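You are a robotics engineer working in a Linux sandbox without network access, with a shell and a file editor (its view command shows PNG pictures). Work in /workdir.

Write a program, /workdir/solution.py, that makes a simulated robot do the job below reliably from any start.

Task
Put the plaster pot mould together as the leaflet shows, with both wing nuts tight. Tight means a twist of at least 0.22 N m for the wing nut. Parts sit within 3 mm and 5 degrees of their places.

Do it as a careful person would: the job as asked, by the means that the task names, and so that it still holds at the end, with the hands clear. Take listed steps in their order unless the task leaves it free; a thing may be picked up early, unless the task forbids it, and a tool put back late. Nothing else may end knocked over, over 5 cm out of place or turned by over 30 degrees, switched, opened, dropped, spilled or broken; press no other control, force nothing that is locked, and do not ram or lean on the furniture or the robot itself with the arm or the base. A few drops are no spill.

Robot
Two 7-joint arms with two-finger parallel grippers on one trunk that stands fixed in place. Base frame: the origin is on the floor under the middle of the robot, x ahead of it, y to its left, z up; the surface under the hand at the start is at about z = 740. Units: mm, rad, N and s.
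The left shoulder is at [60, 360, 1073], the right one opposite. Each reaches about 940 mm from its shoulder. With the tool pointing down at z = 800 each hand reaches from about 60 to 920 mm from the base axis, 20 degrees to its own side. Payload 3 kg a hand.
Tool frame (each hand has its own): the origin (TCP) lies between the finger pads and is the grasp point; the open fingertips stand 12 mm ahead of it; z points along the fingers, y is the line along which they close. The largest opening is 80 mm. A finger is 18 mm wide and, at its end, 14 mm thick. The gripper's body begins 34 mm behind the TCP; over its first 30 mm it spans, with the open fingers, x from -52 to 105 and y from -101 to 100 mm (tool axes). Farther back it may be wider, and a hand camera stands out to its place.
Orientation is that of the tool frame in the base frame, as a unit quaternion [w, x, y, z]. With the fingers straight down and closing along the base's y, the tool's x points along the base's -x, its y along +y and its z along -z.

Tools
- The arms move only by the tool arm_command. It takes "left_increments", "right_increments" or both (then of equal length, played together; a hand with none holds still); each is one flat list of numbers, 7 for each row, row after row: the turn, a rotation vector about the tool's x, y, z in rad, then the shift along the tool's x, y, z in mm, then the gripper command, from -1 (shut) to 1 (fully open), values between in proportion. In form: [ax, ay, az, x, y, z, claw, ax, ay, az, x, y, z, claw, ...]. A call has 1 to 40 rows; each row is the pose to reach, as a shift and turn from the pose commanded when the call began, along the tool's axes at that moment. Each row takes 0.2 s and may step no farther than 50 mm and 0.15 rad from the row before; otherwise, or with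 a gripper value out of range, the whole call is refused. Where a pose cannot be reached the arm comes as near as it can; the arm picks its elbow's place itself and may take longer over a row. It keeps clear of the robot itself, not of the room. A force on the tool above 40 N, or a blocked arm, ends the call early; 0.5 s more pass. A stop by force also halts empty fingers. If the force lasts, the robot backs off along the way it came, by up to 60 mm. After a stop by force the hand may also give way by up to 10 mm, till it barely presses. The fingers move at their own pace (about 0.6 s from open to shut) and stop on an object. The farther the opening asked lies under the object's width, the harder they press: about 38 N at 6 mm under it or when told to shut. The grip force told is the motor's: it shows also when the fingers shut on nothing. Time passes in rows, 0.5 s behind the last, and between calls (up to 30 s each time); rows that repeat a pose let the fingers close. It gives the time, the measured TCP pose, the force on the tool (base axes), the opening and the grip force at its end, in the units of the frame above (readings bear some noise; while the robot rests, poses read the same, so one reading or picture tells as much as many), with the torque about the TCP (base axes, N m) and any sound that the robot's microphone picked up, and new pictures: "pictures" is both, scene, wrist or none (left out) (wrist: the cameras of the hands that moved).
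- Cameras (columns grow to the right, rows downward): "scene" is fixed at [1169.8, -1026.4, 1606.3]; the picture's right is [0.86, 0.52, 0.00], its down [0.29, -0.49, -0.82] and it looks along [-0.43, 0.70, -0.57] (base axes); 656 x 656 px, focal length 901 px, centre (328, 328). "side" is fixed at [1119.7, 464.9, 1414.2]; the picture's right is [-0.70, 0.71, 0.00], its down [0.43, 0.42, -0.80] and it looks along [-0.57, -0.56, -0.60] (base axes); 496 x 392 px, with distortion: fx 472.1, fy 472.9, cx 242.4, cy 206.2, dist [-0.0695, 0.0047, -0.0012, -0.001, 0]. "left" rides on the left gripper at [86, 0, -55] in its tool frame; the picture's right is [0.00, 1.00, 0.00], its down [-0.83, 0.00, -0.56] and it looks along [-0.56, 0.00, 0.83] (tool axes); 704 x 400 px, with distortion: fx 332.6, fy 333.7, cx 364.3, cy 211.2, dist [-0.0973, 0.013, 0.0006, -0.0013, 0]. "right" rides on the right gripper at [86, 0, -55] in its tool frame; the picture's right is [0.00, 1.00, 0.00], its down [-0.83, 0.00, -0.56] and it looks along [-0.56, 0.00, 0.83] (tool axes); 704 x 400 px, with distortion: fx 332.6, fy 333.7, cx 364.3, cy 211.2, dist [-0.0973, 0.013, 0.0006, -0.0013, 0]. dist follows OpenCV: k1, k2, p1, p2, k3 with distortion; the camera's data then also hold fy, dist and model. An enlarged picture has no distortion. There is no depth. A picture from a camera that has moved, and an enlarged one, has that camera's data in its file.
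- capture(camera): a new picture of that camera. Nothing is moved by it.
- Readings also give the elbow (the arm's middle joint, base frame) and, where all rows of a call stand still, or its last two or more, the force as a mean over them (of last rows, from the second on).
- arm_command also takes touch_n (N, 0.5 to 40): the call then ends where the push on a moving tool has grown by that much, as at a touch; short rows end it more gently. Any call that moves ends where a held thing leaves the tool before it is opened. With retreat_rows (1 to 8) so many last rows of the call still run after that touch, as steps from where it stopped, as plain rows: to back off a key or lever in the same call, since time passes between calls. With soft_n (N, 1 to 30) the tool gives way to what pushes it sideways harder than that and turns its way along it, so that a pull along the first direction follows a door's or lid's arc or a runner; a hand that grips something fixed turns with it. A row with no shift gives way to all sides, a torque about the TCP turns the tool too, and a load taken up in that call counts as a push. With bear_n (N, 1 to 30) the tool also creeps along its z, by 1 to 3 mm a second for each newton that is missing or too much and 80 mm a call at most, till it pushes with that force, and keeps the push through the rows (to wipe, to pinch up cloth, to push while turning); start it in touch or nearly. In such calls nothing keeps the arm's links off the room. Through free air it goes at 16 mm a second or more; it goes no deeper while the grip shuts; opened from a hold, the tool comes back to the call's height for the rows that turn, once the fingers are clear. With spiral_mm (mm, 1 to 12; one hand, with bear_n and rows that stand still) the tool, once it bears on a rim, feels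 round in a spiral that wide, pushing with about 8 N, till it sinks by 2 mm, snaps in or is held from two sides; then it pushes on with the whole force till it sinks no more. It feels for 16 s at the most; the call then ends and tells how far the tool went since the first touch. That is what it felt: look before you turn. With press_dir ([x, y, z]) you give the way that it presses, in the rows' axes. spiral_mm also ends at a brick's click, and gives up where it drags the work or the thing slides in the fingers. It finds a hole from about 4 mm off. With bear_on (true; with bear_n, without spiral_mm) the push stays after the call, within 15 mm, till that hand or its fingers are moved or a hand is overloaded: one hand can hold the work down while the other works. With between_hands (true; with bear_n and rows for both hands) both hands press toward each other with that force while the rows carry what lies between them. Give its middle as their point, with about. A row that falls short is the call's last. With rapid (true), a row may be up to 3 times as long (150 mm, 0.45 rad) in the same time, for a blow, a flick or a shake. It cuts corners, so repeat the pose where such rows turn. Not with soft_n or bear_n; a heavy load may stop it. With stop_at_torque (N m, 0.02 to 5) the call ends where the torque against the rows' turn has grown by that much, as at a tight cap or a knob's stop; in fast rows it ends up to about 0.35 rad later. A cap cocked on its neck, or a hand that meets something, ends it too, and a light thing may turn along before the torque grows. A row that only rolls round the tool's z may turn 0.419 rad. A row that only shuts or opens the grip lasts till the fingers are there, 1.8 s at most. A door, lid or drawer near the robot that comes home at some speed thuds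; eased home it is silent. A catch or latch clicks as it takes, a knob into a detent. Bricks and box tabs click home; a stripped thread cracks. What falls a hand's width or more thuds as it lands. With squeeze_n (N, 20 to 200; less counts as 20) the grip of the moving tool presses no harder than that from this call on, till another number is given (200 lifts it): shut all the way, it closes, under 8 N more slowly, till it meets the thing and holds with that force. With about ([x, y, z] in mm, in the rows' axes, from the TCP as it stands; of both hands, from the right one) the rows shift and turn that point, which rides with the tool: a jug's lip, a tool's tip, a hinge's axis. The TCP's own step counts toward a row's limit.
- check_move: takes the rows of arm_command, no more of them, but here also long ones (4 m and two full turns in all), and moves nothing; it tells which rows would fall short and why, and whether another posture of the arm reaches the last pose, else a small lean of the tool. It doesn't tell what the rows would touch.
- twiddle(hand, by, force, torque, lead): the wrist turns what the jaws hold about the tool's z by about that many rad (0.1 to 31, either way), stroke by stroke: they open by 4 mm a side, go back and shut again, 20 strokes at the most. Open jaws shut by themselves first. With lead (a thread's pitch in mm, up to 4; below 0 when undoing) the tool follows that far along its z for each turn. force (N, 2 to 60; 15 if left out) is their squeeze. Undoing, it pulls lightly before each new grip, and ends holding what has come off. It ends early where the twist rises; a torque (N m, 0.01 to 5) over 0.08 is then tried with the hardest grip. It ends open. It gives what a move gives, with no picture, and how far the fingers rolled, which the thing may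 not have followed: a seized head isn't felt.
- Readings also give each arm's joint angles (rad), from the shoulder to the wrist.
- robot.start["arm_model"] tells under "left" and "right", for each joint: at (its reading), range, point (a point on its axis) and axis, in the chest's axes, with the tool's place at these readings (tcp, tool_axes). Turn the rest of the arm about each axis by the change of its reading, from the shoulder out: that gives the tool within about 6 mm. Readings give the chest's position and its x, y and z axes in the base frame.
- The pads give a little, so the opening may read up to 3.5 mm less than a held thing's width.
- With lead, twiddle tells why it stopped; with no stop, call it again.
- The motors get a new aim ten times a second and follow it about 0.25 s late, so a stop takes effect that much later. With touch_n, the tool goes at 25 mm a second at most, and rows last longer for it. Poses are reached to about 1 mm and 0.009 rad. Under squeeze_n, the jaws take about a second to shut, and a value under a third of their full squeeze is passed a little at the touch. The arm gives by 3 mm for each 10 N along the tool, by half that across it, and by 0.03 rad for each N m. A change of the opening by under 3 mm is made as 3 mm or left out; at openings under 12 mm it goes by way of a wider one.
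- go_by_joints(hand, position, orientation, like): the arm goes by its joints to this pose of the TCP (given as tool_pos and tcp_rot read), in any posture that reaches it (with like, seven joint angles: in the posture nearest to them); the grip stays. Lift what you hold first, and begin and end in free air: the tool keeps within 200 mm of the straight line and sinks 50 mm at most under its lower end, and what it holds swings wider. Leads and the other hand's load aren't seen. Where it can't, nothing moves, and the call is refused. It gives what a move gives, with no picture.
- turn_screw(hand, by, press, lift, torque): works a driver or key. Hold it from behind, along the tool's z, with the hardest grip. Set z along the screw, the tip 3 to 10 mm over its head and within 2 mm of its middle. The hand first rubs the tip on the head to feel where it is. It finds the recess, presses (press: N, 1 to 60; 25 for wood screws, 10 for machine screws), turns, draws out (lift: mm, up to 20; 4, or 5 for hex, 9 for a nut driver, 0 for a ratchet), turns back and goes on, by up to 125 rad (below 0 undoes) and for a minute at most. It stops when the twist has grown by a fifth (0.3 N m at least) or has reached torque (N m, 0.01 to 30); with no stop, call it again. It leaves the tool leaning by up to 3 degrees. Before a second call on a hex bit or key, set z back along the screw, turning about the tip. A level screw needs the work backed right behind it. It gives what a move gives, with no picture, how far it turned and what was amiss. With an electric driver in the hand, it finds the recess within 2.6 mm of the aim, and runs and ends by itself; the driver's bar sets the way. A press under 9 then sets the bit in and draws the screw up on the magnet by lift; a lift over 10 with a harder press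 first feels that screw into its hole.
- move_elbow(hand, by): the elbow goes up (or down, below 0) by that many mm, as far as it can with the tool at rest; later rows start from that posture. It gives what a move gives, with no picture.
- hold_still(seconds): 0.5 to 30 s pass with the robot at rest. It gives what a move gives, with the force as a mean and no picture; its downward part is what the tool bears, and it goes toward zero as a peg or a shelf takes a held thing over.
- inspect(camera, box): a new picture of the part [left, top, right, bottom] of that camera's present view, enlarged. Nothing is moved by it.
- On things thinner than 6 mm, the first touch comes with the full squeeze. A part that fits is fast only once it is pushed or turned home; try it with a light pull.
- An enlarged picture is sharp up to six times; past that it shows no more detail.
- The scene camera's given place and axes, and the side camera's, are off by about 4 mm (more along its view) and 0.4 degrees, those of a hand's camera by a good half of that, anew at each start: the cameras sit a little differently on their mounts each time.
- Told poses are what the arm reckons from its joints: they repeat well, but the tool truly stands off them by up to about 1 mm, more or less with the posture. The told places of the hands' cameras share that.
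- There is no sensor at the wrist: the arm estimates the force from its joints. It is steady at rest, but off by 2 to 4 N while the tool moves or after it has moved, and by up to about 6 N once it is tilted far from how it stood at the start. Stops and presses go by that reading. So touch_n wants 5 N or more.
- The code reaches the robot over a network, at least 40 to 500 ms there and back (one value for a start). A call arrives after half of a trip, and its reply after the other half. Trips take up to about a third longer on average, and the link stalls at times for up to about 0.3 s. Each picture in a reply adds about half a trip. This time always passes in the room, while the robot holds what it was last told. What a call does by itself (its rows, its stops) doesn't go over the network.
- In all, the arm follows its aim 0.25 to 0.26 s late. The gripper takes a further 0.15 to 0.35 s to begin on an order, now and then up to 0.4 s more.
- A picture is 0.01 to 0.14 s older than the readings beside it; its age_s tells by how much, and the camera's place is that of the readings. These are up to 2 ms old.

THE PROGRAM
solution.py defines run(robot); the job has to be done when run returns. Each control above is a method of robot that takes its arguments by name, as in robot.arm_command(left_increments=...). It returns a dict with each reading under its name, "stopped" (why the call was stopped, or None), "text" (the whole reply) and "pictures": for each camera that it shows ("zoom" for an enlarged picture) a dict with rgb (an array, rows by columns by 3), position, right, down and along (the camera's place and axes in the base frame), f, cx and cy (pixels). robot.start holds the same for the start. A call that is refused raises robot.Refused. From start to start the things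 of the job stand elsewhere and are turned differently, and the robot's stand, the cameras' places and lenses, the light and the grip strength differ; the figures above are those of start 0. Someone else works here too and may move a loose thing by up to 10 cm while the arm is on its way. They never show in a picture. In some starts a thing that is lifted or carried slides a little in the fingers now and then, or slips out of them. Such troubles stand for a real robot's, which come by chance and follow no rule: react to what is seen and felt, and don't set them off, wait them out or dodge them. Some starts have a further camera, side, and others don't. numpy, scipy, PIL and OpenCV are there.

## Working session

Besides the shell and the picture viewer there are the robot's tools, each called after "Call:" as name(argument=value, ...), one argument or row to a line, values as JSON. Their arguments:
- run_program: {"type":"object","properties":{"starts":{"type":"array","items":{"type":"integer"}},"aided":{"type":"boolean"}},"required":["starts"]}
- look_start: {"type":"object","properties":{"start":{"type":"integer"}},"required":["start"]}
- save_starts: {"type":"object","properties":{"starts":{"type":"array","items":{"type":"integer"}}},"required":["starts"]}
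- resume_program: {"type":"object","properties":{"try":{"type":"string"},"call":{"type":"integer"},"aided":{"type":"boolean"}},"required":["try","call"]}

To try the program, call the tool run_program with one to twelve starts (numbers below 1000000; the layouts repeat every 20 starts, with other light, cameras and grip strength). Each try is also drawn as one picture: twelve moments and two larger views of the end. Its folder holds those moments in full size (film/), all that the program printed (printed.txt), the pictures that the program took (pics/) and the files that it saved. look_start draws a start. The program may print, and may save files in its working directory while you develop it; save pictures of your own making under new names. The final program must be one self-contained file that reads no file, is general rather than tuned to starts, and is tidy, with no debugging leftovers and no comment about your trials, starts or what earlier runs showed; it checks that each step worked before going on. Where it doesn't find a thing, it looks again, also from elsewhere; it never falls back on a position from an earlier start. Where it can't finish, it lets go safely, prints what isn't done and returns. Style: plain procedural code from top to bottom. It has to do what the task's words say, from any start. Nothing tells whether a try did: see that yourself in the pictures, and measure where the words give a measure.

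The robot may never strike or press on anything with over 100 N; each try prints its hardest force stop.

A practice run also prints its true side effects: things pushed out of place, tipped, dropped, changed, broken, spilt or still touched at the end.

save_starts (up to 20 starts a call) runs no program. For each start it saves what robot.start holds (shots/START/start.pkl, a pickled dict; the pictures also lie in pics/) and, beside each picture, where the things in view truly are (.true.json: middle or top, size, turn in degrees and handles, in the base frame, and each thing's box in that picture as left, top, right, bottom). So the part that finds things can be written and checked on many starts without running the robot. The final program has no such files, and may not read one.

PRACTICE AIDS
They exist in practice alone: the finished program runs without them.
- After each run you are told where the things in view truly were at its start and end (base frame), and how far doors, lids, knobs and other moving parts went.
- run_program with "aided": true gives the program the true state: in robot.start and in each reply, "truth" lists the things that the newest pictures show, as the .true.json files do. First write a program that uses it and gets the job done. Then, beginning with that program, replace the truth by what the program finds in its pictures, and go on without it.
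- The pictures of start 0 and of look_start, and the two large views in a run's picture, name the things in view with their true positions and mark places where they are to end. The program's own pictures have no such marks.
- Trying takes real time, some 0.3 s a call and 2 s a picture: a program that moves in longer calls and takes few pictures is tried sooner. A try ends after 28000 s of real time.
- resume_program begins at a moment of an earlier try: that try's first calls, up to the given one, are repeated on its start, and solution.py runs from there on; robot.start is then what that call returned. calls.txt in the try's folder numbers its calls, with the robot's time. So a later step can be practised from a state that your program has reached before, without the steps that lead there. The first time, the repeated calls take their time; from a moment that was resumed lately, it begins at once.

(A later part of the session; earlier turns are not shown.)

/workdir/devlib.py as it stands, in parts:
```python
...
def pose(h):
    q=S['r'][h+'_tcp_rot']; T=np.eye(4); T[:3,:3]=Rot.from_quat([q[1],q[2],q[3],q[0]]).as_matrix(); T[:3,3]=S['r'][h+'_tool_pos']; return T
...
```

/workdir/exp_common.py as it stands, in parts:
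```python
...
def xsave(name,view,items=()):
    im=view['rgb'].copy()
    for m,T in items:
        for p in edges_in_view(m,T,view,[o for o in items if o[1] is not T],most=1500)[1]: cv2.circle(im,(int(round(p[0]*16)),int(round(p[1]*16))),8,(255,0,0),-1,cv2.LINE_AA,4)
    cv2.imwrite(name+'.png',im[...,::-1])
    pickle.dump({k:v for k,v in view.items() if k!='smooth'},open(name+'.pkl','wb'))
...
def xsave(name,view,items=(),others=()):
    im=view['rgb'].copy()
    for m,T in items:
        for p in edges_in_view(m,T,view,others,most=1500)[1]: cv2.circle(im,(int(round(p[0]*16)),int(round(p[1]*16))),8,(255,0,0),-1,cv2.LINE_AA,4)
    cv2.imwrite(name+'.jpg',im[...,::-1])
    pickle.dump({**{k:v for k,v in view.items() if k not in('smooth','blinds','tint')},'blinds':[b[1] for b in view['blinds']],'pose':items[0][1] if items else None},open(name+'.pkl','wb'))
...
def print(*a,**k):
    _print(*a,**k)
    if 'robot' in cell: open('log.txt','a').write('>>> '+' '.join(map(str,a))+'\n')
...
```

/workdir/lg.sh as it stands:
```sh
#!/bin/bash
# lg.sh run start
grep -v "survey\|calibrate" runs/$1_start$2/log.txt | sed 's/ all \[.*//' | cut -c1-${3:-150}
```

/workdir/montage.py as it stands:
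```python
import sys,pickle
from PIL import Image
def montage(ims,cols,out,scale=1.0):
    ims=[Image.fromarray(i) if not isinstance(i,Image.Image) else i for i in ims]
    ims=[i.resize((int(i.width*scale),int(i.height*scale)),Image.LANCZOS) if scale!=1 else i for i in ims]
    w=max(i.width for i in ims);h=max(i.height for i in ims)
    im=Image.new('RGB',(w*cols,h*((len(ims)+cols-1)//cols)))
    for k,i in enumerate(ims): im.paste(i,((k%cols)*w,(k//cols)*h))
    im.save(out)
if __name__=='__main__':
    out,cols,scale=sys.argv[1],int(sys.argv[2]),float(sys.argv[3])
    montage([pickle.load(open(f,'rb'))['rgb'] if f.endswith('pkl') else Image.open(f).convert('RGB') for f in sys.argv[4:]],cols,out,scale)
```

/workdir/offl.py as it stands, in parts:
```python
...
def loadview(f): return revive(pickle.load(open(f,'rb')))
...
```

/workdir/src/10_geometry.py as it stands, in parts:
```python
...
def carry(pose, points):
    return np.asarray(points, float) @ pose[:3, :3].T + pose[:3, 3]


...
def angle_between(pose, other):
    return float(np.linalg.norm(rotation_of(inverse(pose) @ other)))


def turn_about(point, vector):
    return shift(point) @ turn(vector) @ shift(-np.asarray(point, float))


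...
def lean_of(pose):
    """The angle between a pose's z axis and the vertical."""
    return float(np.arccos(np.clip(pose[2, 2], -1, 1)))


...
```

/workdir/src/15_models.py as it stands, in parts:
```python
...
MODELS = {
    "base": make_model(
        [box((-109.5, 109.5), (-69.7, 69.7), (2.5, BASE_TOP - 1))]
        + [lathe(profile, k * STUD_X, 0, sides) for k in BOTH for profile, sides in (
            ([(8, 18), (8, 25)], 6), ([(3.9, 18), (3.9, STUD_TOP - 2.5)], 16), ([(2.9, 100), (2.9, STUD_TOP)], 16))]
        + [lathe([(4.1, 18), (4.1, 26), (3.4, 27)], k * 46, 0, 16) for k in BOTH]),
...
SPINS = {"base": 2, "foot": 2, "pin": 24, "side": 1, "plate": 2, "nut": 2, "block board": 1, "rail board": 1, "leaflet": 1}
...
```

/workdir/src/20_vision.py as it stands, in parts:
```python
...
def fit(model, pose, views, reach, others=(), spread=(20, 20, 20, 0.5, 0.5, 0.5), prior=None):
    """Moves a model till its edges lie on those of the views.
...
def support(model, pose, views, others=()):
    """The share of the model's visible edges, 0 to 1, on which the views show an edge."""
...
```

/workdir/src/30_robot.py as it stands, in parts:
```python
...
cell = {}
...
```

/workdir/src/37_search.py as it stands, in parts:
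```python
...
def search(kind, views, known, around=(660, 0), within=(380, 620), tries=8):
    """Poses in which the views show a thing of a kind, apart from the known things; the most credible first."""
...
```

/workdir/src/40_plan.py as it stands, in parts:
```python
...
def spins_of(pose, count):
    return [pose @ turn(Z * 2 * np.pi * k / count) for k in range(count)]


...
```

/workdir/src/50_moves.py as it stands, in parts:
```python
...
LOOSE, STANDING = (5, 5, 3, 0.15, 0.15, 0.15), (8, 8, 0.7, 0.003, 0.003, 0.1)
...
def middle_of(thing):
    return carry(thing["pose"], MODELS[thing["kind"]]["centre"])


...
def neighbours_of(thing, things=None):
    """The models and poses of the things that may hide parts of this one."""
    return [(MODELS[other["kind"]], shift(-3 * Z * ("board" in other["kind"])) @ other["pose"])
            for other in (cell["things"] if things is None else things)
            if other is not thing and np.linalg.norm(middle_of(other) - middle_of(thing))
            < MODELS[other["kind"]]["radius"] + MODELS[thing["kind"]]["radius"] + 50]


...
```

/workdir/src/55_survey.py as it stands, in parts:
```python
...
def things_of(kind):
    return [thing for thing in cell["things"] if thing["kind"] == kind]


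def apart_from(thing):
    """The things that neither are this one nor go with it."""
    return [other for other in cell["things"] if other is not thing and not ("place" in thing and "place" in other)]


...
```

```bash
cd /workdir; ./lg.sh 026 0 150 | grep -v TRUE | grep -v candidate | tail -14; echo; ./lg.sh 026 13 170 | tail -75 | grep -v candidate | head -50
```

```text
36 t209 mould base [639.41 -76.88 739.88] yaw -4.5 lean 0.1 q 0.8 by [-0.85 0.36 0.36]
37 t217 touch p [595.4 -73.5 777.6] F [-0.5 -0.5 3.2] Tz 0.04 gap 57.7 off [ 0.26 -0.04 -0.65]
38 t229 refit foot [639.39 -77.04 759.28] yaw 175.3 lean 0.2 q 0.62 by [-0.28 -0.1 0.04]
39 t229 mould base [638.73 -77.49 740. ] yaw -4.5 lean 0.3 q 0.59 by [-0.69 -0.61 0.12]
40 t229 sits foot [639.39 -77.04 759.28] yaw 175.3 lean 0.2 off [-0.53 -0.45 -0.72] share 0.43
41 t229 checkpoint advance calls 107
42 t239 close pin [ 486.37 -309.18 748.5 ] yaw 31.3 lean 1.0 merit 1.4 shown 0.26
44 t261 close pin [ 486.48 -309.18 748.35] yaw 28.0 lean 0.8 merit 1.37 shown 0.24
46 t271 close pin [ 658.65 -322.17 759.66] yaw -136.8 lean 7.2 merit 0.41 shown 0.06
54 t327 close pin [ 486.59 -309.15 748.67] yaw 31.8 lean 1.0 merit 1.39 shown 0.25
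56 t336 close pin [ 486.94 -309.32 748.33] yaw -42.7 lean 0.8 merit 1.42 shown 0.3
64 t394 close pin [ 486.72 -308.74 748.28] yaw 138.7 lean 0.5 merit 1.43 shown 0.28
66 t403 close pin [ 486.82 -309.51 748.31] yaw -14.2 lean 1.3 merit 1.39 shown 0.29
>>> Stopped, because the pin is nowhere to be seen. Not done: pin, pin, side, side, plate, nut, nut, tightening.

115 t551 raised p [646. 249.4 808.6] F [-1.6 0.1 0.6] Tz 0.10 gap 38.6 q [ 0.48 0.58 -0.29 2.02 0.3 0.58 0.25] s None
116 t551 refit nut [645.7 249.08 748.73] yaw -165.0 lean 0.2 q 0.65 by [-0.12 -0.45 -0.07]
117 t559 gripped p [645.7 249.1 763.4] F [-0.6 0.9 1.9] Tz 0.04 gap 17.1 short 0.08 width 19.0
   TRUE t564 nut-1 (525.0, 11.0, 895.0, 1) rel [-79.2   1.1 154.7]
118 t564 refit nut [524.34 10.24 883.17] yaw -133.7 lean 0.3 q 0.64 by [ 0.04 0.21 -0.36]
119 t564 mould base [601.39 -9.45 739.4 ] yaw -14.6 lean 0.1 q 0.74 by [ 0.4 0.73 -0.71]
   TRUE t569 nut-1 (524.0, 11.0, 868.0, 0) rel [-79.8   0.5 128.7]
120 t569 refit nut [523.24 10.27 855.96] yaw -134.2 lean 0.6 q 0.66 by [-0.05 -0.08 0.09]
121 t569 mould base [601.07 -9.53 739.18] yaw -14.5 lean 0.0 q 0.73 by [-0.32 -0.07 -0.22]
122 t576 touch p [523.7 10.9 862. ] F [-1.4 0.6 1.7] Tz 0.14 gap 17.1 off [0.02 0.55 0.41]
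123 t581 thread nut [523.67 10.76 846.26] yaw -44.2 lean 0.6 p [523.8 10.8 861.2] F [-1.4 2.1 4.2] Tz 0.06 gap 16.9 high -0.39 s None
   TRUE t581 nut-1 (524.0, 11.0, 858.0, 0) rel [-79.7   0.6 118.8]
124 t581 refit nut [523.82 10.57 845.93] yaw -43.7 lean 0.6 q 0.62 by [ 0.15 -0.19 -0.33]
125 t584 mould base [601.06 -9.58 739.18] yaw -14.9 lean 0.1 q 0.81 by [-0.01 -0.06 -0. ]
126 t584 nut nut [523.85 10.74 845.81] yaw -43.3 lean 0.3 q 0.67 n 5 high 6.56 off [ 0.06 -0.08] lag 0.01
127 t592 stroke p [523.6 11.2 859.2] F [-2.5 2. 3.9] Tz 0.13 gap 17.3 turned 3.14 high 5.94 s None e [-0.19 0.38]
128 t592 mould base [601.06 -8.9 739.21] yaw -14.6 lean 0.1 q 0.8 by [0.01 0.68 0.03]
129 t592 nut nut [523.77 11.02 845.16] yaw 136.8 lean 0.4 q 0.65 n 5 high 5.88 off [ 0.08 -0.03] lag -0.0
130 t602 stroke p [523.2 11. 860.7] F [-3.2 2.6 1.4] Tz 0.09 gap 16.8 turned 3.15 high 5.26 s None e [-0.59 0.18]
131 t610 stroke p [522.9 11.1 858.8] F [-3.4 2.8 2.3] Tz -0.04 gap 17.1 turned 3.15 high 4.63 s None e [-0.89 0.28]
132 t619 stroke p [522.8 11. 858.1] F [-1.3 1. 1.3] Tz 0.02 gap 17.1 turned 3.15 high 4.0 s None e [-0.99 0.18]
133 t619 mould base [600.45 -9.54 739.26] yaw -14.7 lean 0.1 q 0.82 by [-0.61 -0.64 0.06]
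134 t619 nut nut [523.23 10.52 843.4 ] yaw -41.8 lean 0.4 q 0.65 n 5 high 4.02 off [ 0.03 -0.11] lag 0.05
135 t629 stroke p [522.6 11.3 857.8] F [-5.1 3.2 1.2] Tz 0.21 gap 17.1 turned 3.15 high 3.39 s None e [-1.19 0.48]
136 t639 stroke p [524.1 11.8 857.6] F [-5.3 3.4 1.8] Tz 0.13 gap 17.1 turned 3.14 high 2.76 s None e [0.31 0.98]
137 t648 stroke p [524.2 10. 856.9] F [-2.2 2.7 1.2] Tz 0.11 gap 16.9 turned 3.15 high 2.14 s None e [ 0.41 -0.82]
   TRUE t648 base (602.0, -10.0, 794.0, 0) rel [ 1.5  0.  54.7]
   TRUE t648 pin+1 (626.0, -16.0, 785.0, 0) rel [26.3  0.3 45.8]
   TRUE t648 pin-1 (579.0, -4.0, 785.0, 0) rel [-22.2  -0.   45.7]
138 t648 mould base [601.9 -10.52 739.01] yaw -14.6 lean 0.1 q 0.77 by [ 1.46 -0.97 -0.25]
139 t648 nut nut [524.74 9.38 841.41] yaw 141.3 lean 0.4 q 0.68 n 5 high 2.25 off [ 0.09 -0.08] lag 0.07
140 t658 stroke p [523.6 10. 856.5] F [-0.6 -1.6 1.3] Tz 0.03 gap 16.9 turned 3.15 high 1.62 s None e [-0.19 -0.82]
141 t667 stroke p [522.8 11.6 855.6] F [-3.5 3. 2.5] Tz 0.11 gap 17.1 turned 3.15 high 0.99 s None e [-0.99 0.78]
142 t675 stroke p [523.1 10.1 855.1] F [-3. -1. 1.8] Tz 0.01 gap 17.1 turned 0.98 high 0.8 s None e [-0.69 -0.72]
   TRUE t675 pin+1 (624.0, -15.0, 785.0, 0) rel [22.4  1.3 46. ]
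   TRUE t675 nut-1 (523.0, 11.0, 852.0, 0) rel [-82.    1.1 112.8]
143 t675 mould base [600.15 -9.81 739.15] yaw -15.0 lean 0.2 q 0.79 by [-1.76 0.7 0.14]
144 t675 nut nut [523.21 11.07 839.98] yaw 86.4 lean 0.5 q 0.63 n 5 high 0.61 off [0.02 0.08] lag 0.04
145 t679 checkpoint screw_on calls 300
146 t690 close nut [462.01 325.52 744.12] yaw -79.3 lean 29.4 merit 0.83 shown 0.33
147 t690 plan l w43 g[ 0. -5. 22.] pitch 16>30 roll 0.9>1.8 stop [570. 260. 749.] lean 0
148 t697 refit nut [460.93 325.3 744.93] yaw 99.0 lean 29.5 q 0.33 by [-1.09 -0.22 0.26]
149 t706 gripped p [455.4 331.1 763.3] F [-1.5 0.4 5.2] Tz 0.17 gap 42.0 short -2.1 width 42.6
>>> Trying again: the nut slipped out of the fingers.
150 t710 checkpoint screw_on calls 314
151 t723 close base [600.42 -9.92 739.88] yaw -14.9 lean 0.2 merit inf shown 0.73
152 t733 close nut [519.42 280.95 760.41] yaw 110.6 lean 96.4 merit 0.41 shown 0.12
163 t813 close nut [531.94 278.62 748.63] yaw 130.6 lean 2.0 merit 0.44 shown 0.15
170 t840 elbow p [ 469.7 499.7 1089.3] F [-0.9 0.1 1.6] Tz -0.02 gap 79.6 drop 21.27 q [ 0.54 -0.52 -0.78 2.39 -0.39 1.17 -0.01]
171 t842 raised p [ 470. 499.1 1089.8] F [-0.4 0.6 2.3] Tz -0.08 gap 79.6 q [ 0.15 -0.4 -0.44 2.4 -0.18 1.12 -0.18] s None
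```

```bash
cd /workdir; ls runs/026_start13/n14[6-9]* runs/026_start13/n15[2-9]*.jpg runs/026_start13/n16*.jpg; ./lg.sh 026 13 150 | sed -n '/^149 /,/^166 /p'; python3 montage.py tmp/m.png 3 0.6 runs/026_start0/n042_*.jpg runs/026_start13/n146_*.jpg runs/026_start13/n148_*.jpg runs/026_start13/n152_*.jpg runs/026_start13/n163_*.jpg
```

```text
runs/026_start13/n146_0_nut.jpg
runs/026_start13/n146_0_nut.pkl
runs/026_start13/n146_1_nut.jpg
runs/026_start13/n146_1_nut.pkl
runs/026_start13/n148_0_nut.jpg
runs/026_start13/n148_0_nut.pkl
runs/026_start13/n152_0_nut.jpg
runs/026_start13/n152_1_nut.jpg
runs/026_start13/n163_0_nut.jpg
runs/026_start13/n163_1_nut.jpg
149 t706 gripped p [455.4 331.1 763.3] F [-1.5 0.4 5.2] Tz 0.17 gap 42.0 short -2.1 width 42.6
>>> Trying again: the nut slipped out of the fingers.
150 t710 checkpoint screw_on calls 314
151 t723 close base [600.42 -9.92 739.88] yaw -14.9 lean 0.2 merit inf shown 0.73
152 t733 close nut [519.42 280.95 760.41] yaw 110.6 lean 96.4 merit 0.41 shown 0.12
153 t745 candidate nut [526.84 430.8 761.77] yaw 160.1 lean 93.5 merit 0.65
154 t745 candidate nut [523.03 279.9 758.45] yaw 104.1 lean 96.1 merit 0.64
155 t745 candidate nut [531.03 284.79 748.38] yaw 116.2 lean 5.3 merit 0.63
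156 t745 candidate nut [520.7 434.71 747.33] yaw 132.0 lean 32.3 merit 0.61
157 t745 candidate nut [554.37 433.57 762.81] yaw 157.8 lean 94.7 merit 0.57
158 t745 candidate nut [506.81 369.46 749.27] yaw -0.1 lean 9.6 merit 0.56
159 t745 candidate nut [994.8 249.65 749. ] yaw -80.0 lean 33.0 merit 0.49
160 t745 candidate nut [572.82 442.49 745.18] yaw 38.0 lean 31.1 merit 0.48
161 t792 candidate nut [977.31 49.34 744.96] yaw -58.2 lean 31.9 merit 0.81
162 t792 candidate nut [521.84 276.5 756.95] yaw 107.5 lean 95.5 merit 0.78
163 t813 close nut [531.94 278.62 748.63] yaw 130.6 lean 2.0 merit 0.44 shown 0.15
164 t813 candidate nut [979.14 28.2 744.9 ] yaw -113.2 lean 31.7 merit 0.77
165 t813 candidate nut [980.76 64.93 744.99] yaw -72.0 lean 32.3 merit 0.72
166 t813 candidate nut [979.43 42.17 745.81] yaw 74.7 lean 40.4 merit 0.72
```

View /workdir/tmp/m.png

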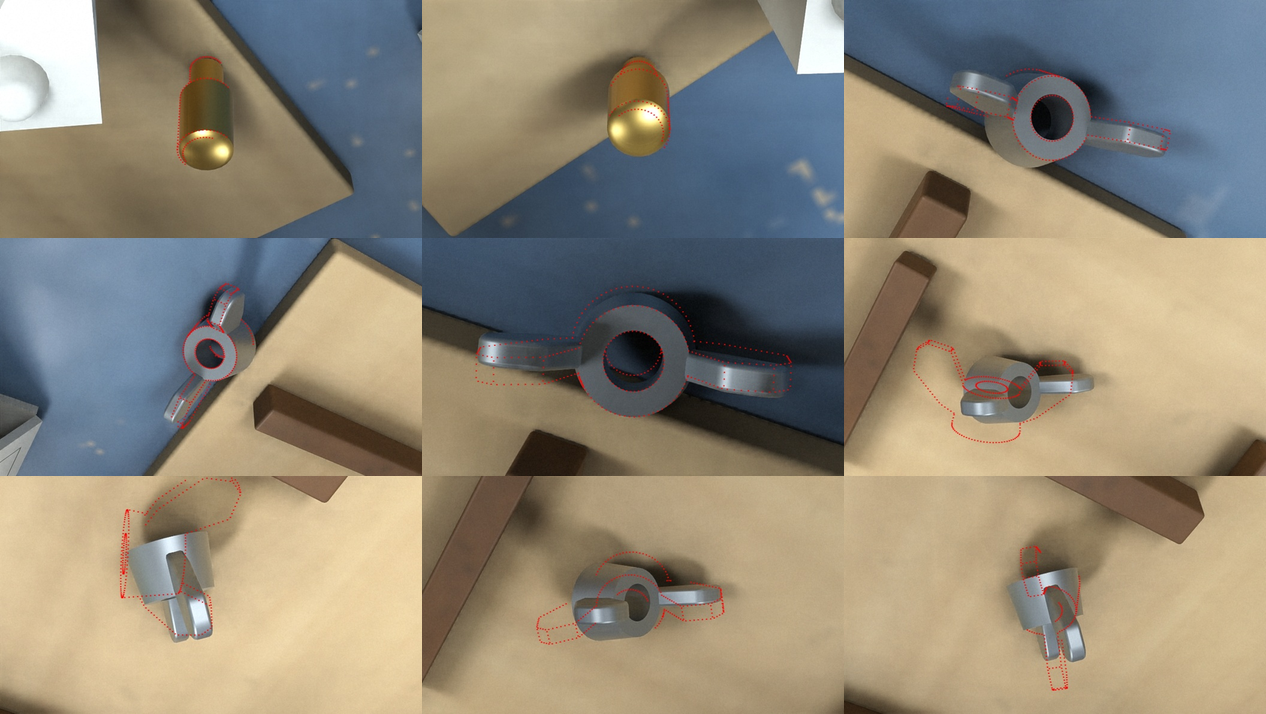

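```bash
cd /workdir; cat offl.py; cat build.sh; cat tmp/edit8.py | head -12; ls runs/026_start13/state*; sed -n 70,200p exp_common.py
```

```text
"""offline helpers: load library, build things from truth"""
import glob,json,pickle,time,sys
src=''.join(open(f).read() for f in sorted(glob.glob('/workdir/src/*.py')))
exec(src); exec(open('/workdir/exp_common.py').read())
def load_truth(n):
    out={}
    for f in glob.glob(f'/workdir/shots/{n}/pics/*.true.json'):
        t=json.load(open(f)); t=t if isinstance(t,list) else t.get('things',t)
        for x in t: out[(x['name'],tuple(x['centre']))]=x
    return list(out.values())
def revive(p):
    v={**p,**{k:x for k,x in make_view({'rgb':p['rgb'],'f':0,'cx':0,'cy':0},None).items() if k in('smooth','tint')}}; v['blinds']=[(FINGER,b) for b in p['blinds']]; return v
def loadview(f): return revive(pickle.load(open(f,'rb')))
def load_survey(n):
    d=pickle.load(open(f'/workdir/surveys/{n}.pkl','rb')); cell['mount']=d['mount']
    return [revive(p) for p in d['views']],d['truth'],d['fixed']
#!/bin/bash
# build.sh            -> full program;  build.sh exp.py -> library + experiment (later defs override)
cd /workdir; cat src/*.py "$@" > solution.py; python3 -c "import ast;ast.parse(open('solution.py').read())"
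import re
def sub(f,a,b,n=1):
    s=open('src/'+f).read(); assert s.count(a)>=1,(f,a); 
    if n==1: assert s.count(a)==1,(f,a,s.count(a))
    open('src/'+f,'w').write(s.replace(a,b))
# ---- A aim tracking
sub('30_robot.py','''def rows_through(hand, poses, openings):
    """The rows that lead from where the tool is through these poses."""
    steps = [inverse(tool_pose(hand)) @ pose for pose in poses]
''','''def aim_of(hand):
    """The pose that the arm is trying to hold; the tool comes to rest a few tenths of a millimetre off it."""
    return cell["aim"][hand]
runs/026_start13/state016.pkl
runs/026_start13/state029.pkl
runs/026_start13/state042.pkl
runs/026_start13/state047.pkl
runs/026_start13/state057.pkl
runs/026_start13/state070.pkl
runs/026_start13/state083.pkl
runs/026_start13/state096.pkl
runs/026_start13/state111.pkl
runs/026_start13/state145.pkl
runs/026_start13/state150.pkl
def call(control,**a):
    cell['calls']=cell.get('calls',0)+1
    r=_call(control,**a); R=cell['readings']
    if control=='inspect' and 'base' in cell: xwatch(r.get('truth') or [])
    if control not in('inspect','capture'):
        h=a.get('hand') or ('left' if 'left_increments' in a else 'right' if 'right_increments' in a else cell['busy'] or 'left')
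        open('trace.txt','a').write('%d t%.1f %s %s n%d %s p%s q%s F%s T%s gap%.1f %s %s\n'%(cell['calls'],R['t'],control,h,len(a.get(h+'_increments',()))//7,{k:v for k,v in a.items() if 'incr' not in k and k!='hand'} or '',np.array(R[h+'_tool_pos']),np.array(R[h+'_joint angles']),force_on(h),np.array(R[h+'_wrist_torque']),opening_of(h),(r['stopped'] or '')[:150],{k:v for k,v in r.items() if 'sound' in k or 'heard' in k} or ''))
    return r
_within=within_reach
def within_reach(hand,tools):
    ok=_within(hand,tools); cell['calls']+=1
    if not ok: note('unreachable %s %s'%(hand,tools[-1][:3,3]))
    return ok
_print=print
def print(*a,**k):
    _print(*a,**k)
    if 'robot' in cell: open('log.txt','a').write('>>> '+' '.join(map(str,a))+'\n')
def checkpoint(step,args):
    if cell['load']: return
    r=cell['robot'].hold_still(seconds=0.5) if 0 else None
    st={k:v for k,v in cell.items() if k not in('robot','readings','moulds','grips','clutter','things','base','watch')}
    st['things']=[{k:v for k,v in t.items() if k not in('mapped','cells','tops')} for t in cell['things']]; st['clutter']=cell['clutter'].astype(np.float16)
    st['lens']={h:{k:v for k,v in cell['robot'].start['pictures'][h].items()} for h in HANDS}
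    note('checkpoint %s'%step.__name__,calls=cell['calls']); pickle.dump(st,open('state%03d.pkl'%cell['n'],'wb'))

def probe(hand):
    cell['probes']=cell.get('probes',0)+1
    if cell['probes']<3: return
    tz=lambda: cell['readings'][hand+'_wrist_torque'][2]; y0=yaw_of(tool_pose(hand)@DOWN); tr=[(0,tz())]
    for k in range(8):
        t=tool_pose(hand)@turn(Z*.012); play(hand,[t]*4); tr.append((y0-yaw_of(tool_pose(hand)@DOWN),tz()))
        if tz()-tr[0][1]>.45: break
    note('probe '+' '.join('%.3f:%.2f'%x for x in tr))

def xwatch(truth):
    b=[t for t in truth if t['name']=='mould base']; seen=cell.setdefault('watch',{})
    B=cell['base']['pose']
    for t in truth:
        k=NAMES.get(t['name'])
        if not k: continue
        p=carry(inverse(B),t['centre'])
        if abs(p[0])<110 and abs(p[1])<40:
            key=k+('' if k in('base','foot','plate') else '%+d'%np.sign(p[1 if k=='side' else 0])); v=(*t['centre'],t['tilt'])
            if key not in seen or np.abs(np.subtract(v,seen[key])).max()>(1.5 if k!='nut' else 5):
                seen[key]=v; open('log.txt','a').write('   TRUE t%.0f %s %s rel %s\n'%(cell['readings']['t'],key,v,p.round(1)))
def xload(robot,f):
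    st=pickle.load(open(f,'rb')); lens=st.pop('lens'); cell.update(st); cell.update(robot=robot,readings=dict(robot.start),grips={},moulds={},clutter=st['clutter'].astype(np.float32)); cell['base']=things_of('base')[0]
    robot.start['pictures']=lens; cell['readings'].update(robot.hold_still(seconds=.5))
```

```bash
cd /workdir; head -5 tmp/edit8.py > tmp/sub.py; cat > tmp/t_so3.py <<'E'
exec(open('/workdir/offl.py').read())
def setup(run,state):
    st=pickle.load(open(f'runs/{run}/state{state}.pkl','rb')); st.pop('lens'); cell.update(st); cell.update(grips={},moulds={},clutter=st['clutter'].astype(np.float32),readings={}); cell['base']=things_of('base')[0]
def shake(model,pose,views,others,rounds=(30,20,10)):
    rng=np.random.default_rng(0); best=[fit(model,pose,views,2,others,LOOSE)]
    for count,wide in zip(rounds,(0.8,0.5,0.25)):
        best=sorted(best,key=lambda r:-r[1])[:3]
        for k in range(count):
            p=best[k%len(best[:3])][0]
            best.append(fit(model,turn_about(carry(p,model['centre']),rng.normal(0,wide/1.7,3))@p,views,4,others,(5,5,5,.3,.3,.3)))
        yield max(best,key=lambda r:r[1])
if __name__=='__main__':
  setup('026_start13','145'); os_=None
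  import os; os.chdir('/workdir/tmp')
  for n in ('146','152','163'):
    views=[loadview(f) for f in sorted(glob.glob(f'/workdir/runs/026_start13/n{n}_*nut.pkl'))]
    nut=[t for t in things_of('nut') if 'place' not in t][0]; nut['pose']=views[0]['pose']
    t=time.time(); res=search('nut',views,apart_from(nut),middle_of(nut)[:2],(16,16),tries=6); print(n,'search %.1fs'%(time.time()-t),[(round(m,2),round(np.degrees(lean_of(p)))) for m,p in res])
    t=time.time()
    for p,q in shake(MODELS['nut'],res[0][1],views,neighbours_of(nut)): print('  q %.2f'%q,carry(p,MODELS['nut']['centre']),'up',p[2,:3],'%.1fs'%(time.time()-t))
    for k,v in enumerate(views): xsave(f'so{n}_{k}',v,[(MODELS['nut'],p)])
E
OMP_NUM_THREADS=1 python3 tmp/t_so3.py; python3 montage.py tmp/m.png 3 0.5 tmp/so1*.jpg
```

```text
146 search 1.1s [(np.float64(0.83), 29), (np.float64(0.68), 35), (np.float64(0.56), 7), (np.float64(0.51), 101), (np.float64(0.49), 90), (np.float64(0.48), 4)]
  q 0.57 [456.92 327.27 753.63] up [0.22 0.5  0.84] 1.0s
  q 0.58 [456.89 327.25 753.59] up [0.22 0.51 0.83] 1.6s
  q 0.58 [456.88 327.24 753.56] up [0.22 0.51 0.83] 2.0s
152 search 0.9s [(np.float64(0.48), 6), (np.float64(0.4), 95), (np.float64(0.39), 96), (np.float64(0.38), 93), (np.float64(0.28), 104), (np.float64(0.23), 94)]
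  q 0.32 [533.29 279.2  761.15] up [0.53 0.26 0.81] 0.9s
  q 0.37 [534.28 279.09 761.79] up [0.66 0.4  0.63] 1.4s
  q 0.56 [533.95 278.81 762.05] up [0.71 0.29 0.65] 1.6s
163 search 1.0s [(np.float64(0.44), 2), (np.float64(0.4), 86), (np.float64(0.38), 92), (np.float64(0.37), 102), (np.float64(0.24), 6), (np.float64(0.24), 96)]
  q 0.32 [533.94 279.17 762.34] up [ 0.75 -0.18  0.63] 0.9s
  q 0.65 [533.93 279.17 762.55] up [0.7  0.29 0.65] 1.5s
  q 0.65 [533.93 279.17 762.54] up [0.7  0.29 0.65] 1.8s
```

View /workdir/tmp/m.png

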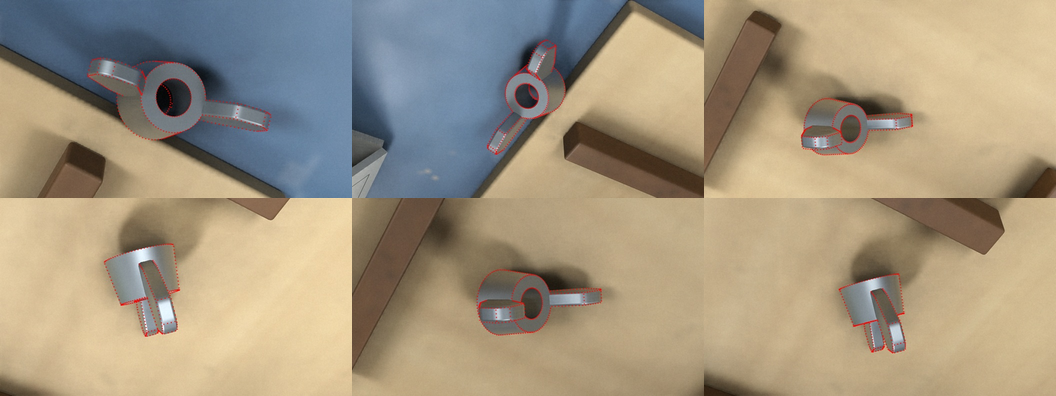

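```bash
cd /workdir; cat > tmp/t_close.py <<'E'
exec(open('/workdir/tmp/t_so3.py').read().split("if __name__")[0])
import re,os
os.chdir('/workdir')
for run in sorted(glob.glob('runs/02[456]_*')):
    run=run[5:]
    if not os.path.exists(f'runs/{run}/log.txt'): continue
    states=sorted(int(f[-7:-4]) for f in glob.glob(f'runs/{run}/state*.pkl'))
    for l in open(f'runs/{run}/log.txt'):
        m=re.match(r'(\d+) t\d+ close (\w+) .*merit (\S+) shown (\S+)',l)
        if not m or m[2]=='base' or hash(run)%1 or (sum(map(ord,run))%2)!=int(sys.argv[1]): continue
        n=int(m[1]); s=[x for x in states if x<n]
        views=[loadview(f) for f in sorted(glob.glob(f'runs/{run}/n{n:03d}_*.pkl'))]
        if not s or len(views)<2: continue
        setup(run,'%03d'%s[-1]); kind=m[2]; model=MODELS[kind]; pose=views[0]['pose']
        th=min([t for t in things_of(kind) if 'place' not in t] or things_of(kind),key=lambda t:np.linalg.norm(t['pose'][:3,3]-pose[:3,3])); th['pose']=pose; others=neighbours_of(th)
        pv=lambda p:min(fit(model,p,[v],1.5,others,(1,1,1,.02,.02,.02))[1] for v in views)
        t=time.time(); p,q=list(shake(model,pose,views,others,(30,30,20)))[-1] if kind in('nut','pin') else (pose,0)
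        print(run,n,kind,'merit',m[3],'shown',m[4],'pv %.2f'%pv(pose),'both %.2f shake %.2f pv %.2f'%(support(model,pose,views,others),q,pv(p)),'turn %.2f move %.1f'%(min(angle_between(p,s) for s in spins_of(pose,SPINS[kind])),np.linalg.norm(carry(p,model['centre'])-carry(pose,model['centre']))),'lean %.0f>%.0f'%(np.degrees(lean_of(pose)),np.degrees(lean_of(p))),flush=True)
E
export OMP_NUM_THREADS=1; (timeout 560 python3 tmp/t_close.py 0 > tmp/c0.txt 2>&1 &  timeout 560 python3 tmp/t_close.py 1 > tmp/c1.txt 2>&1; wait); cat tmp/c0.txt tmp/c1.txt > tmp/c.txt; wc -l tmp/c.txt; python3 - <<'E'
import numpy as np
R=[l.split() for l in open('/workdir/tmp/c.txt') if 'merit' in l]
for k in('foot','side','plate','pin','nut'):
    r=[x for x in R if x[2]==k]; good=[x for x in r if float(x[4])>1.0]
    f=lambda i:np.round(np.percentile([float(x[i]) for x in good],[0,10,50]),2)
    print(k,len(good),'shown',f(6),'pv',f(8),'shake',f(12),'pv',f(14))
    for x in r:
        if float(x[4])<=1.0 or float(x[16])>.12 or float(x[18])>1.0: print('   ',x[0],x[1],' '.join(x[3:]))
E
```

```text
236 tmp/c.txt
foot 21 shown [0.51 0.66 0.79] pv [0.78 0.81 0.84] shake [0. 0. 0.] pv [0.78 0.81 0.84]
side 39 shown [0.31 0.6  0.78] pv [0.78 0.81 0.85] shake [0. 0. 0.] pv [0.78 0.81 0.85]
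    024_start7 100 merit 0.49 shown 0.15 pv 0.16 both 0.19 shake 0.00 pv 0.16 turn 0.00 move 0.0 lean 91>91
    024_start0 105 merit 0.77 shown 0.21 pv 0.26 both 0.29 shake 0.00 pv 0.26 turn 0.00 move 0.0 lean 88>88
    024_start13 80 merit 0.58 shown 0.03 pv 0.03 both 0.10 shake 0.00 pv 0.03 turn 0.00 move 0.0 lean 89>89
plate 21 shown [0.22 0.45 0.82] pv [0.83 0.83 0.88] shake [0. 0. 0.] pv [0.83 0.83 0.88]
pin 59 shown [0.23 0.26 0.39] pv [0.44 0.47 0.53] shake [0.4  0.42 0.48] pv [0.46 0.48 0.53]
    024_start5 48 merit 0.28 shown 0.07 pv 0.08 both 0.09 shake 0.12 pv 0.13 turn 0.18 move 7.6 lean 89>96
    024_start7 70 merit 0.38 shown 0.1 pv 0.10 both 0.12 shake 0.22 pv 0.21 turn 0.61 move 8.3 lean 95>69
    026_start12 45 merit 1.49 shown 0.29 pv 0.51 both 0.44 shake 0.45 pv 0.53 turn 0.01 move 1.1 lean 2>2
    024_start0 34 merit 0.3 shown 0.06 pv 0.06 both 0.08 shake 0.16 pv 0.05 turn 1.12 move 6.5 lean 4>66
    024_start8 45 merit 1.53 shown 0.42 pv 0.48 both 0.51 shake 0.53 pv 0.51 turn 0.13 move 0.0 lean 1>1
    026_start0 46 merit 0.41 shown 0.06 pv 0.06 both 0.13 shake 0.16 pv 0.15 turn 1.51 move 1.6 lean 7>90
    026_start13 49 merit 0.53 shown 0.13 pv 0.14 both 0.19 shake 0.32 pv 0.30 turn 0.12 move 6.7 lean 86>88
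    026_start2 36 merit 0.64 shown 0.4 pv 0.46 both 0.46 shake 0.51 pv 0.52 turn 0.08 move 0.2 lean 0>1
nut 55 shown [0.35 0.45 0.6 ] pv [0.54 0.61 0.65] shake [0.48 0.56 0.63] pv [0.54 0.61 0.65]
    024_start1 100 merit 0.07 shown 0.02 pv 0.02 both 0.05 shake 0.07 pv 0.02 turn 1.60 move 4.0 lean 119>138
    024_start10 173 merit 0.22 shown 0.08 pv 0.09 both 0.09 shake 0.16 pv 0.07 turn 0.12 move 1.7 lean 98>99
    024_start10 183 merit 0.48 shown 0.12 pv 0.13 both 0.14 shake 0.21 pv 0.11 turn 1.39 move 4.2 lean 93>82
    024_start7 156 merit 0.13 shown 0.0 pv 0.00 both 0.13 shake 0.50 pv 0.00 turn 1.67 move 7.1 lean 11>104
    024_start7 160 merit 0.28 shown 0.05 pv 0.05 both 0.06 shake 0.11 pv 0.09 turn 0.71 move 5.7 lean 97>99
    024_start7 169 merit 0.45 shown 0.09 pv 0.11 both 0.12 shake 0.16 pv 0.13 turn 0.57 move 1.2 lean 96>87
    024_start7 178 merit 0.5 shown 0.13 pv 0.13 both 0.14 shake 0.16 pv 0.13 turn 0.98 move 4.4 lean 85>122
    024_start0 187 merit 0.92 shown 0.32 pv 0.65 both 0.45 shake 0.45 pv 0.66 turn 0.00 move 0.0 lean 1>1
    024_start13 159 merit 0.6 shown 0.18 pv 0.19 both 0.18 shake 0.63 pv 0.63 turn 0.54 move 1.8 lean 5>34
    024_start13 161 merit 0.6 shown 0.16 pv 0.18 both 0.18 shake 0.58 pv 0.62 turn 0.53 move 0.7 lean 8>34
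    024_start13 165 merit 0.26 shown 0.08 pv 0.08 both 0.10 shake 0.21 pv 0.11 turn 0.58 move 9.9 lean 92>68
    024_start13 171 merit 0.61 shown 0.18 pv 0.19 both 0.19 shake 0.63 pv 0.64 turn 0.54 move 1.7 lean 6>34
    024_start13 180 merit 0.61 shown 0.16 pv 0.18 both 0.18 shake 0.21 pv 0.19 turn 0.70 move 4.1 lean 7>39
    024_start8 102 merit 0.38 shown 0.09 pv 0.09 both 0.09 shake 0.28 pv 0.15 turn 1.35 move 15.6 lean 97>93
    024_start8 130 merit 0.48 shown 0.37 pv 0.72 both 0.44 shake 0.55 pv 0.73 turn 0.05 move 0.2 lean 2>0
    024_start8 148 merit 0.39 shown 0.07 pv 0.08 both 0.10 shake 0.32 pv 0.16 turn 0.72 move 7.6 lean 88>109
    024_start8 150 merit 0.46 shown 0.15 pv 0.15 both 0.15 shake 0.26 pv 0.12 turn 1.40 move 3.8 lean 101>99
    026_start13 146 merit 0.83 shown 0.33 pv 0.34 both 0.34 shake 0.58 pv 0.63 turn 0.14 move 0.1 lean 29>34
    026_start13 152 merit 0.41 shown 0.12 pv 0.13 both 0.13 shake 0.23 pv 0.13 turn 0.44 move 1.6 lean 96>107
    026_start13 163 merit 0.44 shown 0.15 pv 0.16 both 0.16 shake 0.65 pv 0.65 turn 0.92 move 3.6 lean 2>50
    026_start2 135 merit 0.94 shown 0.41 pv 0.62 both 0.44 shake 0.44 pv 0.61 turn 0.00 move 0.0 lean 2>2
    026_start2 192 merit 1.0 shown 0.5 pv 0.61 both 0.51 shake 0.52 pv 0.61 turn 0.02 move 0.2 lean 97>97
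    026_start2 204 merit 0.05 shown 0.02 pv 0.02 both 0.02 shake 0.03 pv 0.02 turn 0.98 move 4.3 lean 2>51
    026_start6 95 merit 0.98 shown 0.46 pv 0.62 both 0.52 shake 0.52 pv 0.62 turn 0.00 move 0.0 lean 1>1
    026_start6 126 merit 0.17 shown 0.07 pv 0.08 both 0.09 shake 0.16 pv 0.09 turn 0.66 move 11.3 lean 6>43
    026_start6 128 merit 0.28 shown 0.07 pv 0.07 both 0.08 shake 0.12 pv 0.10 turn 0.91 move 4.5 lean 94>65
    026_start6 130 merit 0.28 shown 0.07 pv 0.07 both 0.09 shake 0.19 pv 0.08 turn 0.73 move 7.3 lean 90>58
    026_start6 138 merit 0.41 shown 0.05 pv 0.05 both 0.09 shake 0.18 pv 0.08 turn 0.30 move 3.8 lean 91>82
    026_start6 140 merit 0.41 shown 0.06 pv 0.06 both 0.10 shake 0.19 pv 0.09 turn 0.29 move 5.5 lean 90>82
    026_start6 148 merit 0.45 shown 0.09 pv 0.09 both 0.09 shake 0.17 pv 0.11 turn 1.06 move 3.6 lean 87>137
    026_start6 150 merit 0.43 shown 0.08 pv 0.09 both 0.09 shake 0.14 pv 0.07 turn 0.78 move 1.9 lean 87>83
    026_start8 136 merit 1.0 shown 0.52 pv 0.65 both 0.53 shake 0.54 pv 0.65 turn 0.01 move 0.0 lean 0>1
```

```bash
cd /workdir; cat > tmp/t_j.py <<'E'
exec(open('/workdir/tmp/t_so3.py').read().split("if __name__")[0])
import os; os.chdir('/workdir')
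def jostled(model,poses,views,others,seed,widths,keep,count):
    rng=np.random.default_rng(seed); fits=[(p,support(model,p,views,others)) for p in poses]
    for n,wide in enumerate(widths):
        fits=sorted(fits,key=lambda r:-r[1])[:keep]
        if fits[0][1]>.5: break
        fits+=[fit(model,turn_about(carry(p,model['centre']),rng.normal(0,wide,3))@p,views,4,others,(5,5,5,.3,.3,.3)) for p,_ in fits for _ in range(count)]
    return max(fits,key=lambda r:r[1]),n
cases=[('026_start13',146),('026_start13',152),('026_start13',163),('024_start13',159),('024_start13',180)]
V=[((.5,.3,.5,.3,.5,.3,.15),6,6),((.5,.5,.4,.4,.3,.3,.2,.2),4,8)][int(sys.argv[1])]
for run,n in cases:
    states=sorted(int(f[-7:-4]) for f in glob.glob(f'runs/{run}/state*.pkl')); setup(run,'%03d'%[x for x in states if x<n][-1])
    views=[loadview(f) for f in sorted(glob.glob(f'runs/{run}/n{n:03d}_*.pkl'))]; pose=views[0]['pose']
    th=min([t for t in things_of('nut') if 'place' not in t],key=lambda t:np.linalg.norm(t['pose'][:3,3]-pose[:3,3])); th['pose']=pose
    res=search('nut',views,apart_from(th),middle_of(th)[:2],(16,16),tries=6); t=time.time()
    print(run,n,['%.2f/%d'%(r[0][1],r[1]) for s in range(8) for r in [jostled(MODELS['nut'],[p for _,p in res],views,neighbours_of(th),s,*V)]],'%.1f'%((time.time()-t)/8))
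E
export OMP_NUM_THREADS=1; python3 tmp/t_j.py 0 > tmp/c0.txt 2>&1 &  python3 tmp/t_j.py 1 > tmp/c1.txt 2>&1; wait; cat tmp/c0.txt tmp/c1.txt
```

```text
026_start13 146 ['0.57/1', '0.58/1', '0.57/1', '0.57/1', '0.58/1', '0.57/1', '0.57/2', '0.57/1'] 1.4
026_start13 152 ['0.57/3', '0.56/3', '0.57/2', '0.57/4', '0.57/3', '0.56/3', '0.56/3', '0.56/3'] 2.9
026_start13 163 ['0.64/3', '0.65/4', '0.65/5', '0.65/4', '0.65/3', '0.64/2', '0.64/3', '0.65/4'] 3.6
024_start13 159 ['0.63/1', '0.63/1', '0.63/1', '0.63/1', '0.63/1', '0.63/1', '0.63/1', '0.63/1'] 1.2
024_start13 180 ['0.56/0', '0.56/0', '0.56/0', '0.56/0', '0.56/0', '0.56/0', '0.56/0', '0.56/0'] 0.0
026_start13 146 ['0.57/1', '0.58/1', '0.57/1', '0.58/1', '0.57/1', '0.57/1', '0.58/2', '0.58/1'] 1.2
026_start13 152 ['0.56/3', '0.56/4', '0.56/3', '0.56/3', '0.56/3', '0.57/3', '0.56/3', '0.56/4'] 2.9
026_start13 163 ['0.64/2', '0.65/4', '0.64/2', '0.64/3', '0.64/3', '0.64/3', '0.65/4', '0.65/4'] 2.7
024_start13 159 ['0.63/1', '0.63/1', '0.63/1', '0.63/1', '0.63/1', '0.63/1', '0.63/1', '0.63/1'] 1.1
024_start13 180 ['0.56/0', '0.56/0', '0.56/0', '0.56/0', '0.56/0', '0.56/0', '0.56/0', '0.56/0'] 0.0
```

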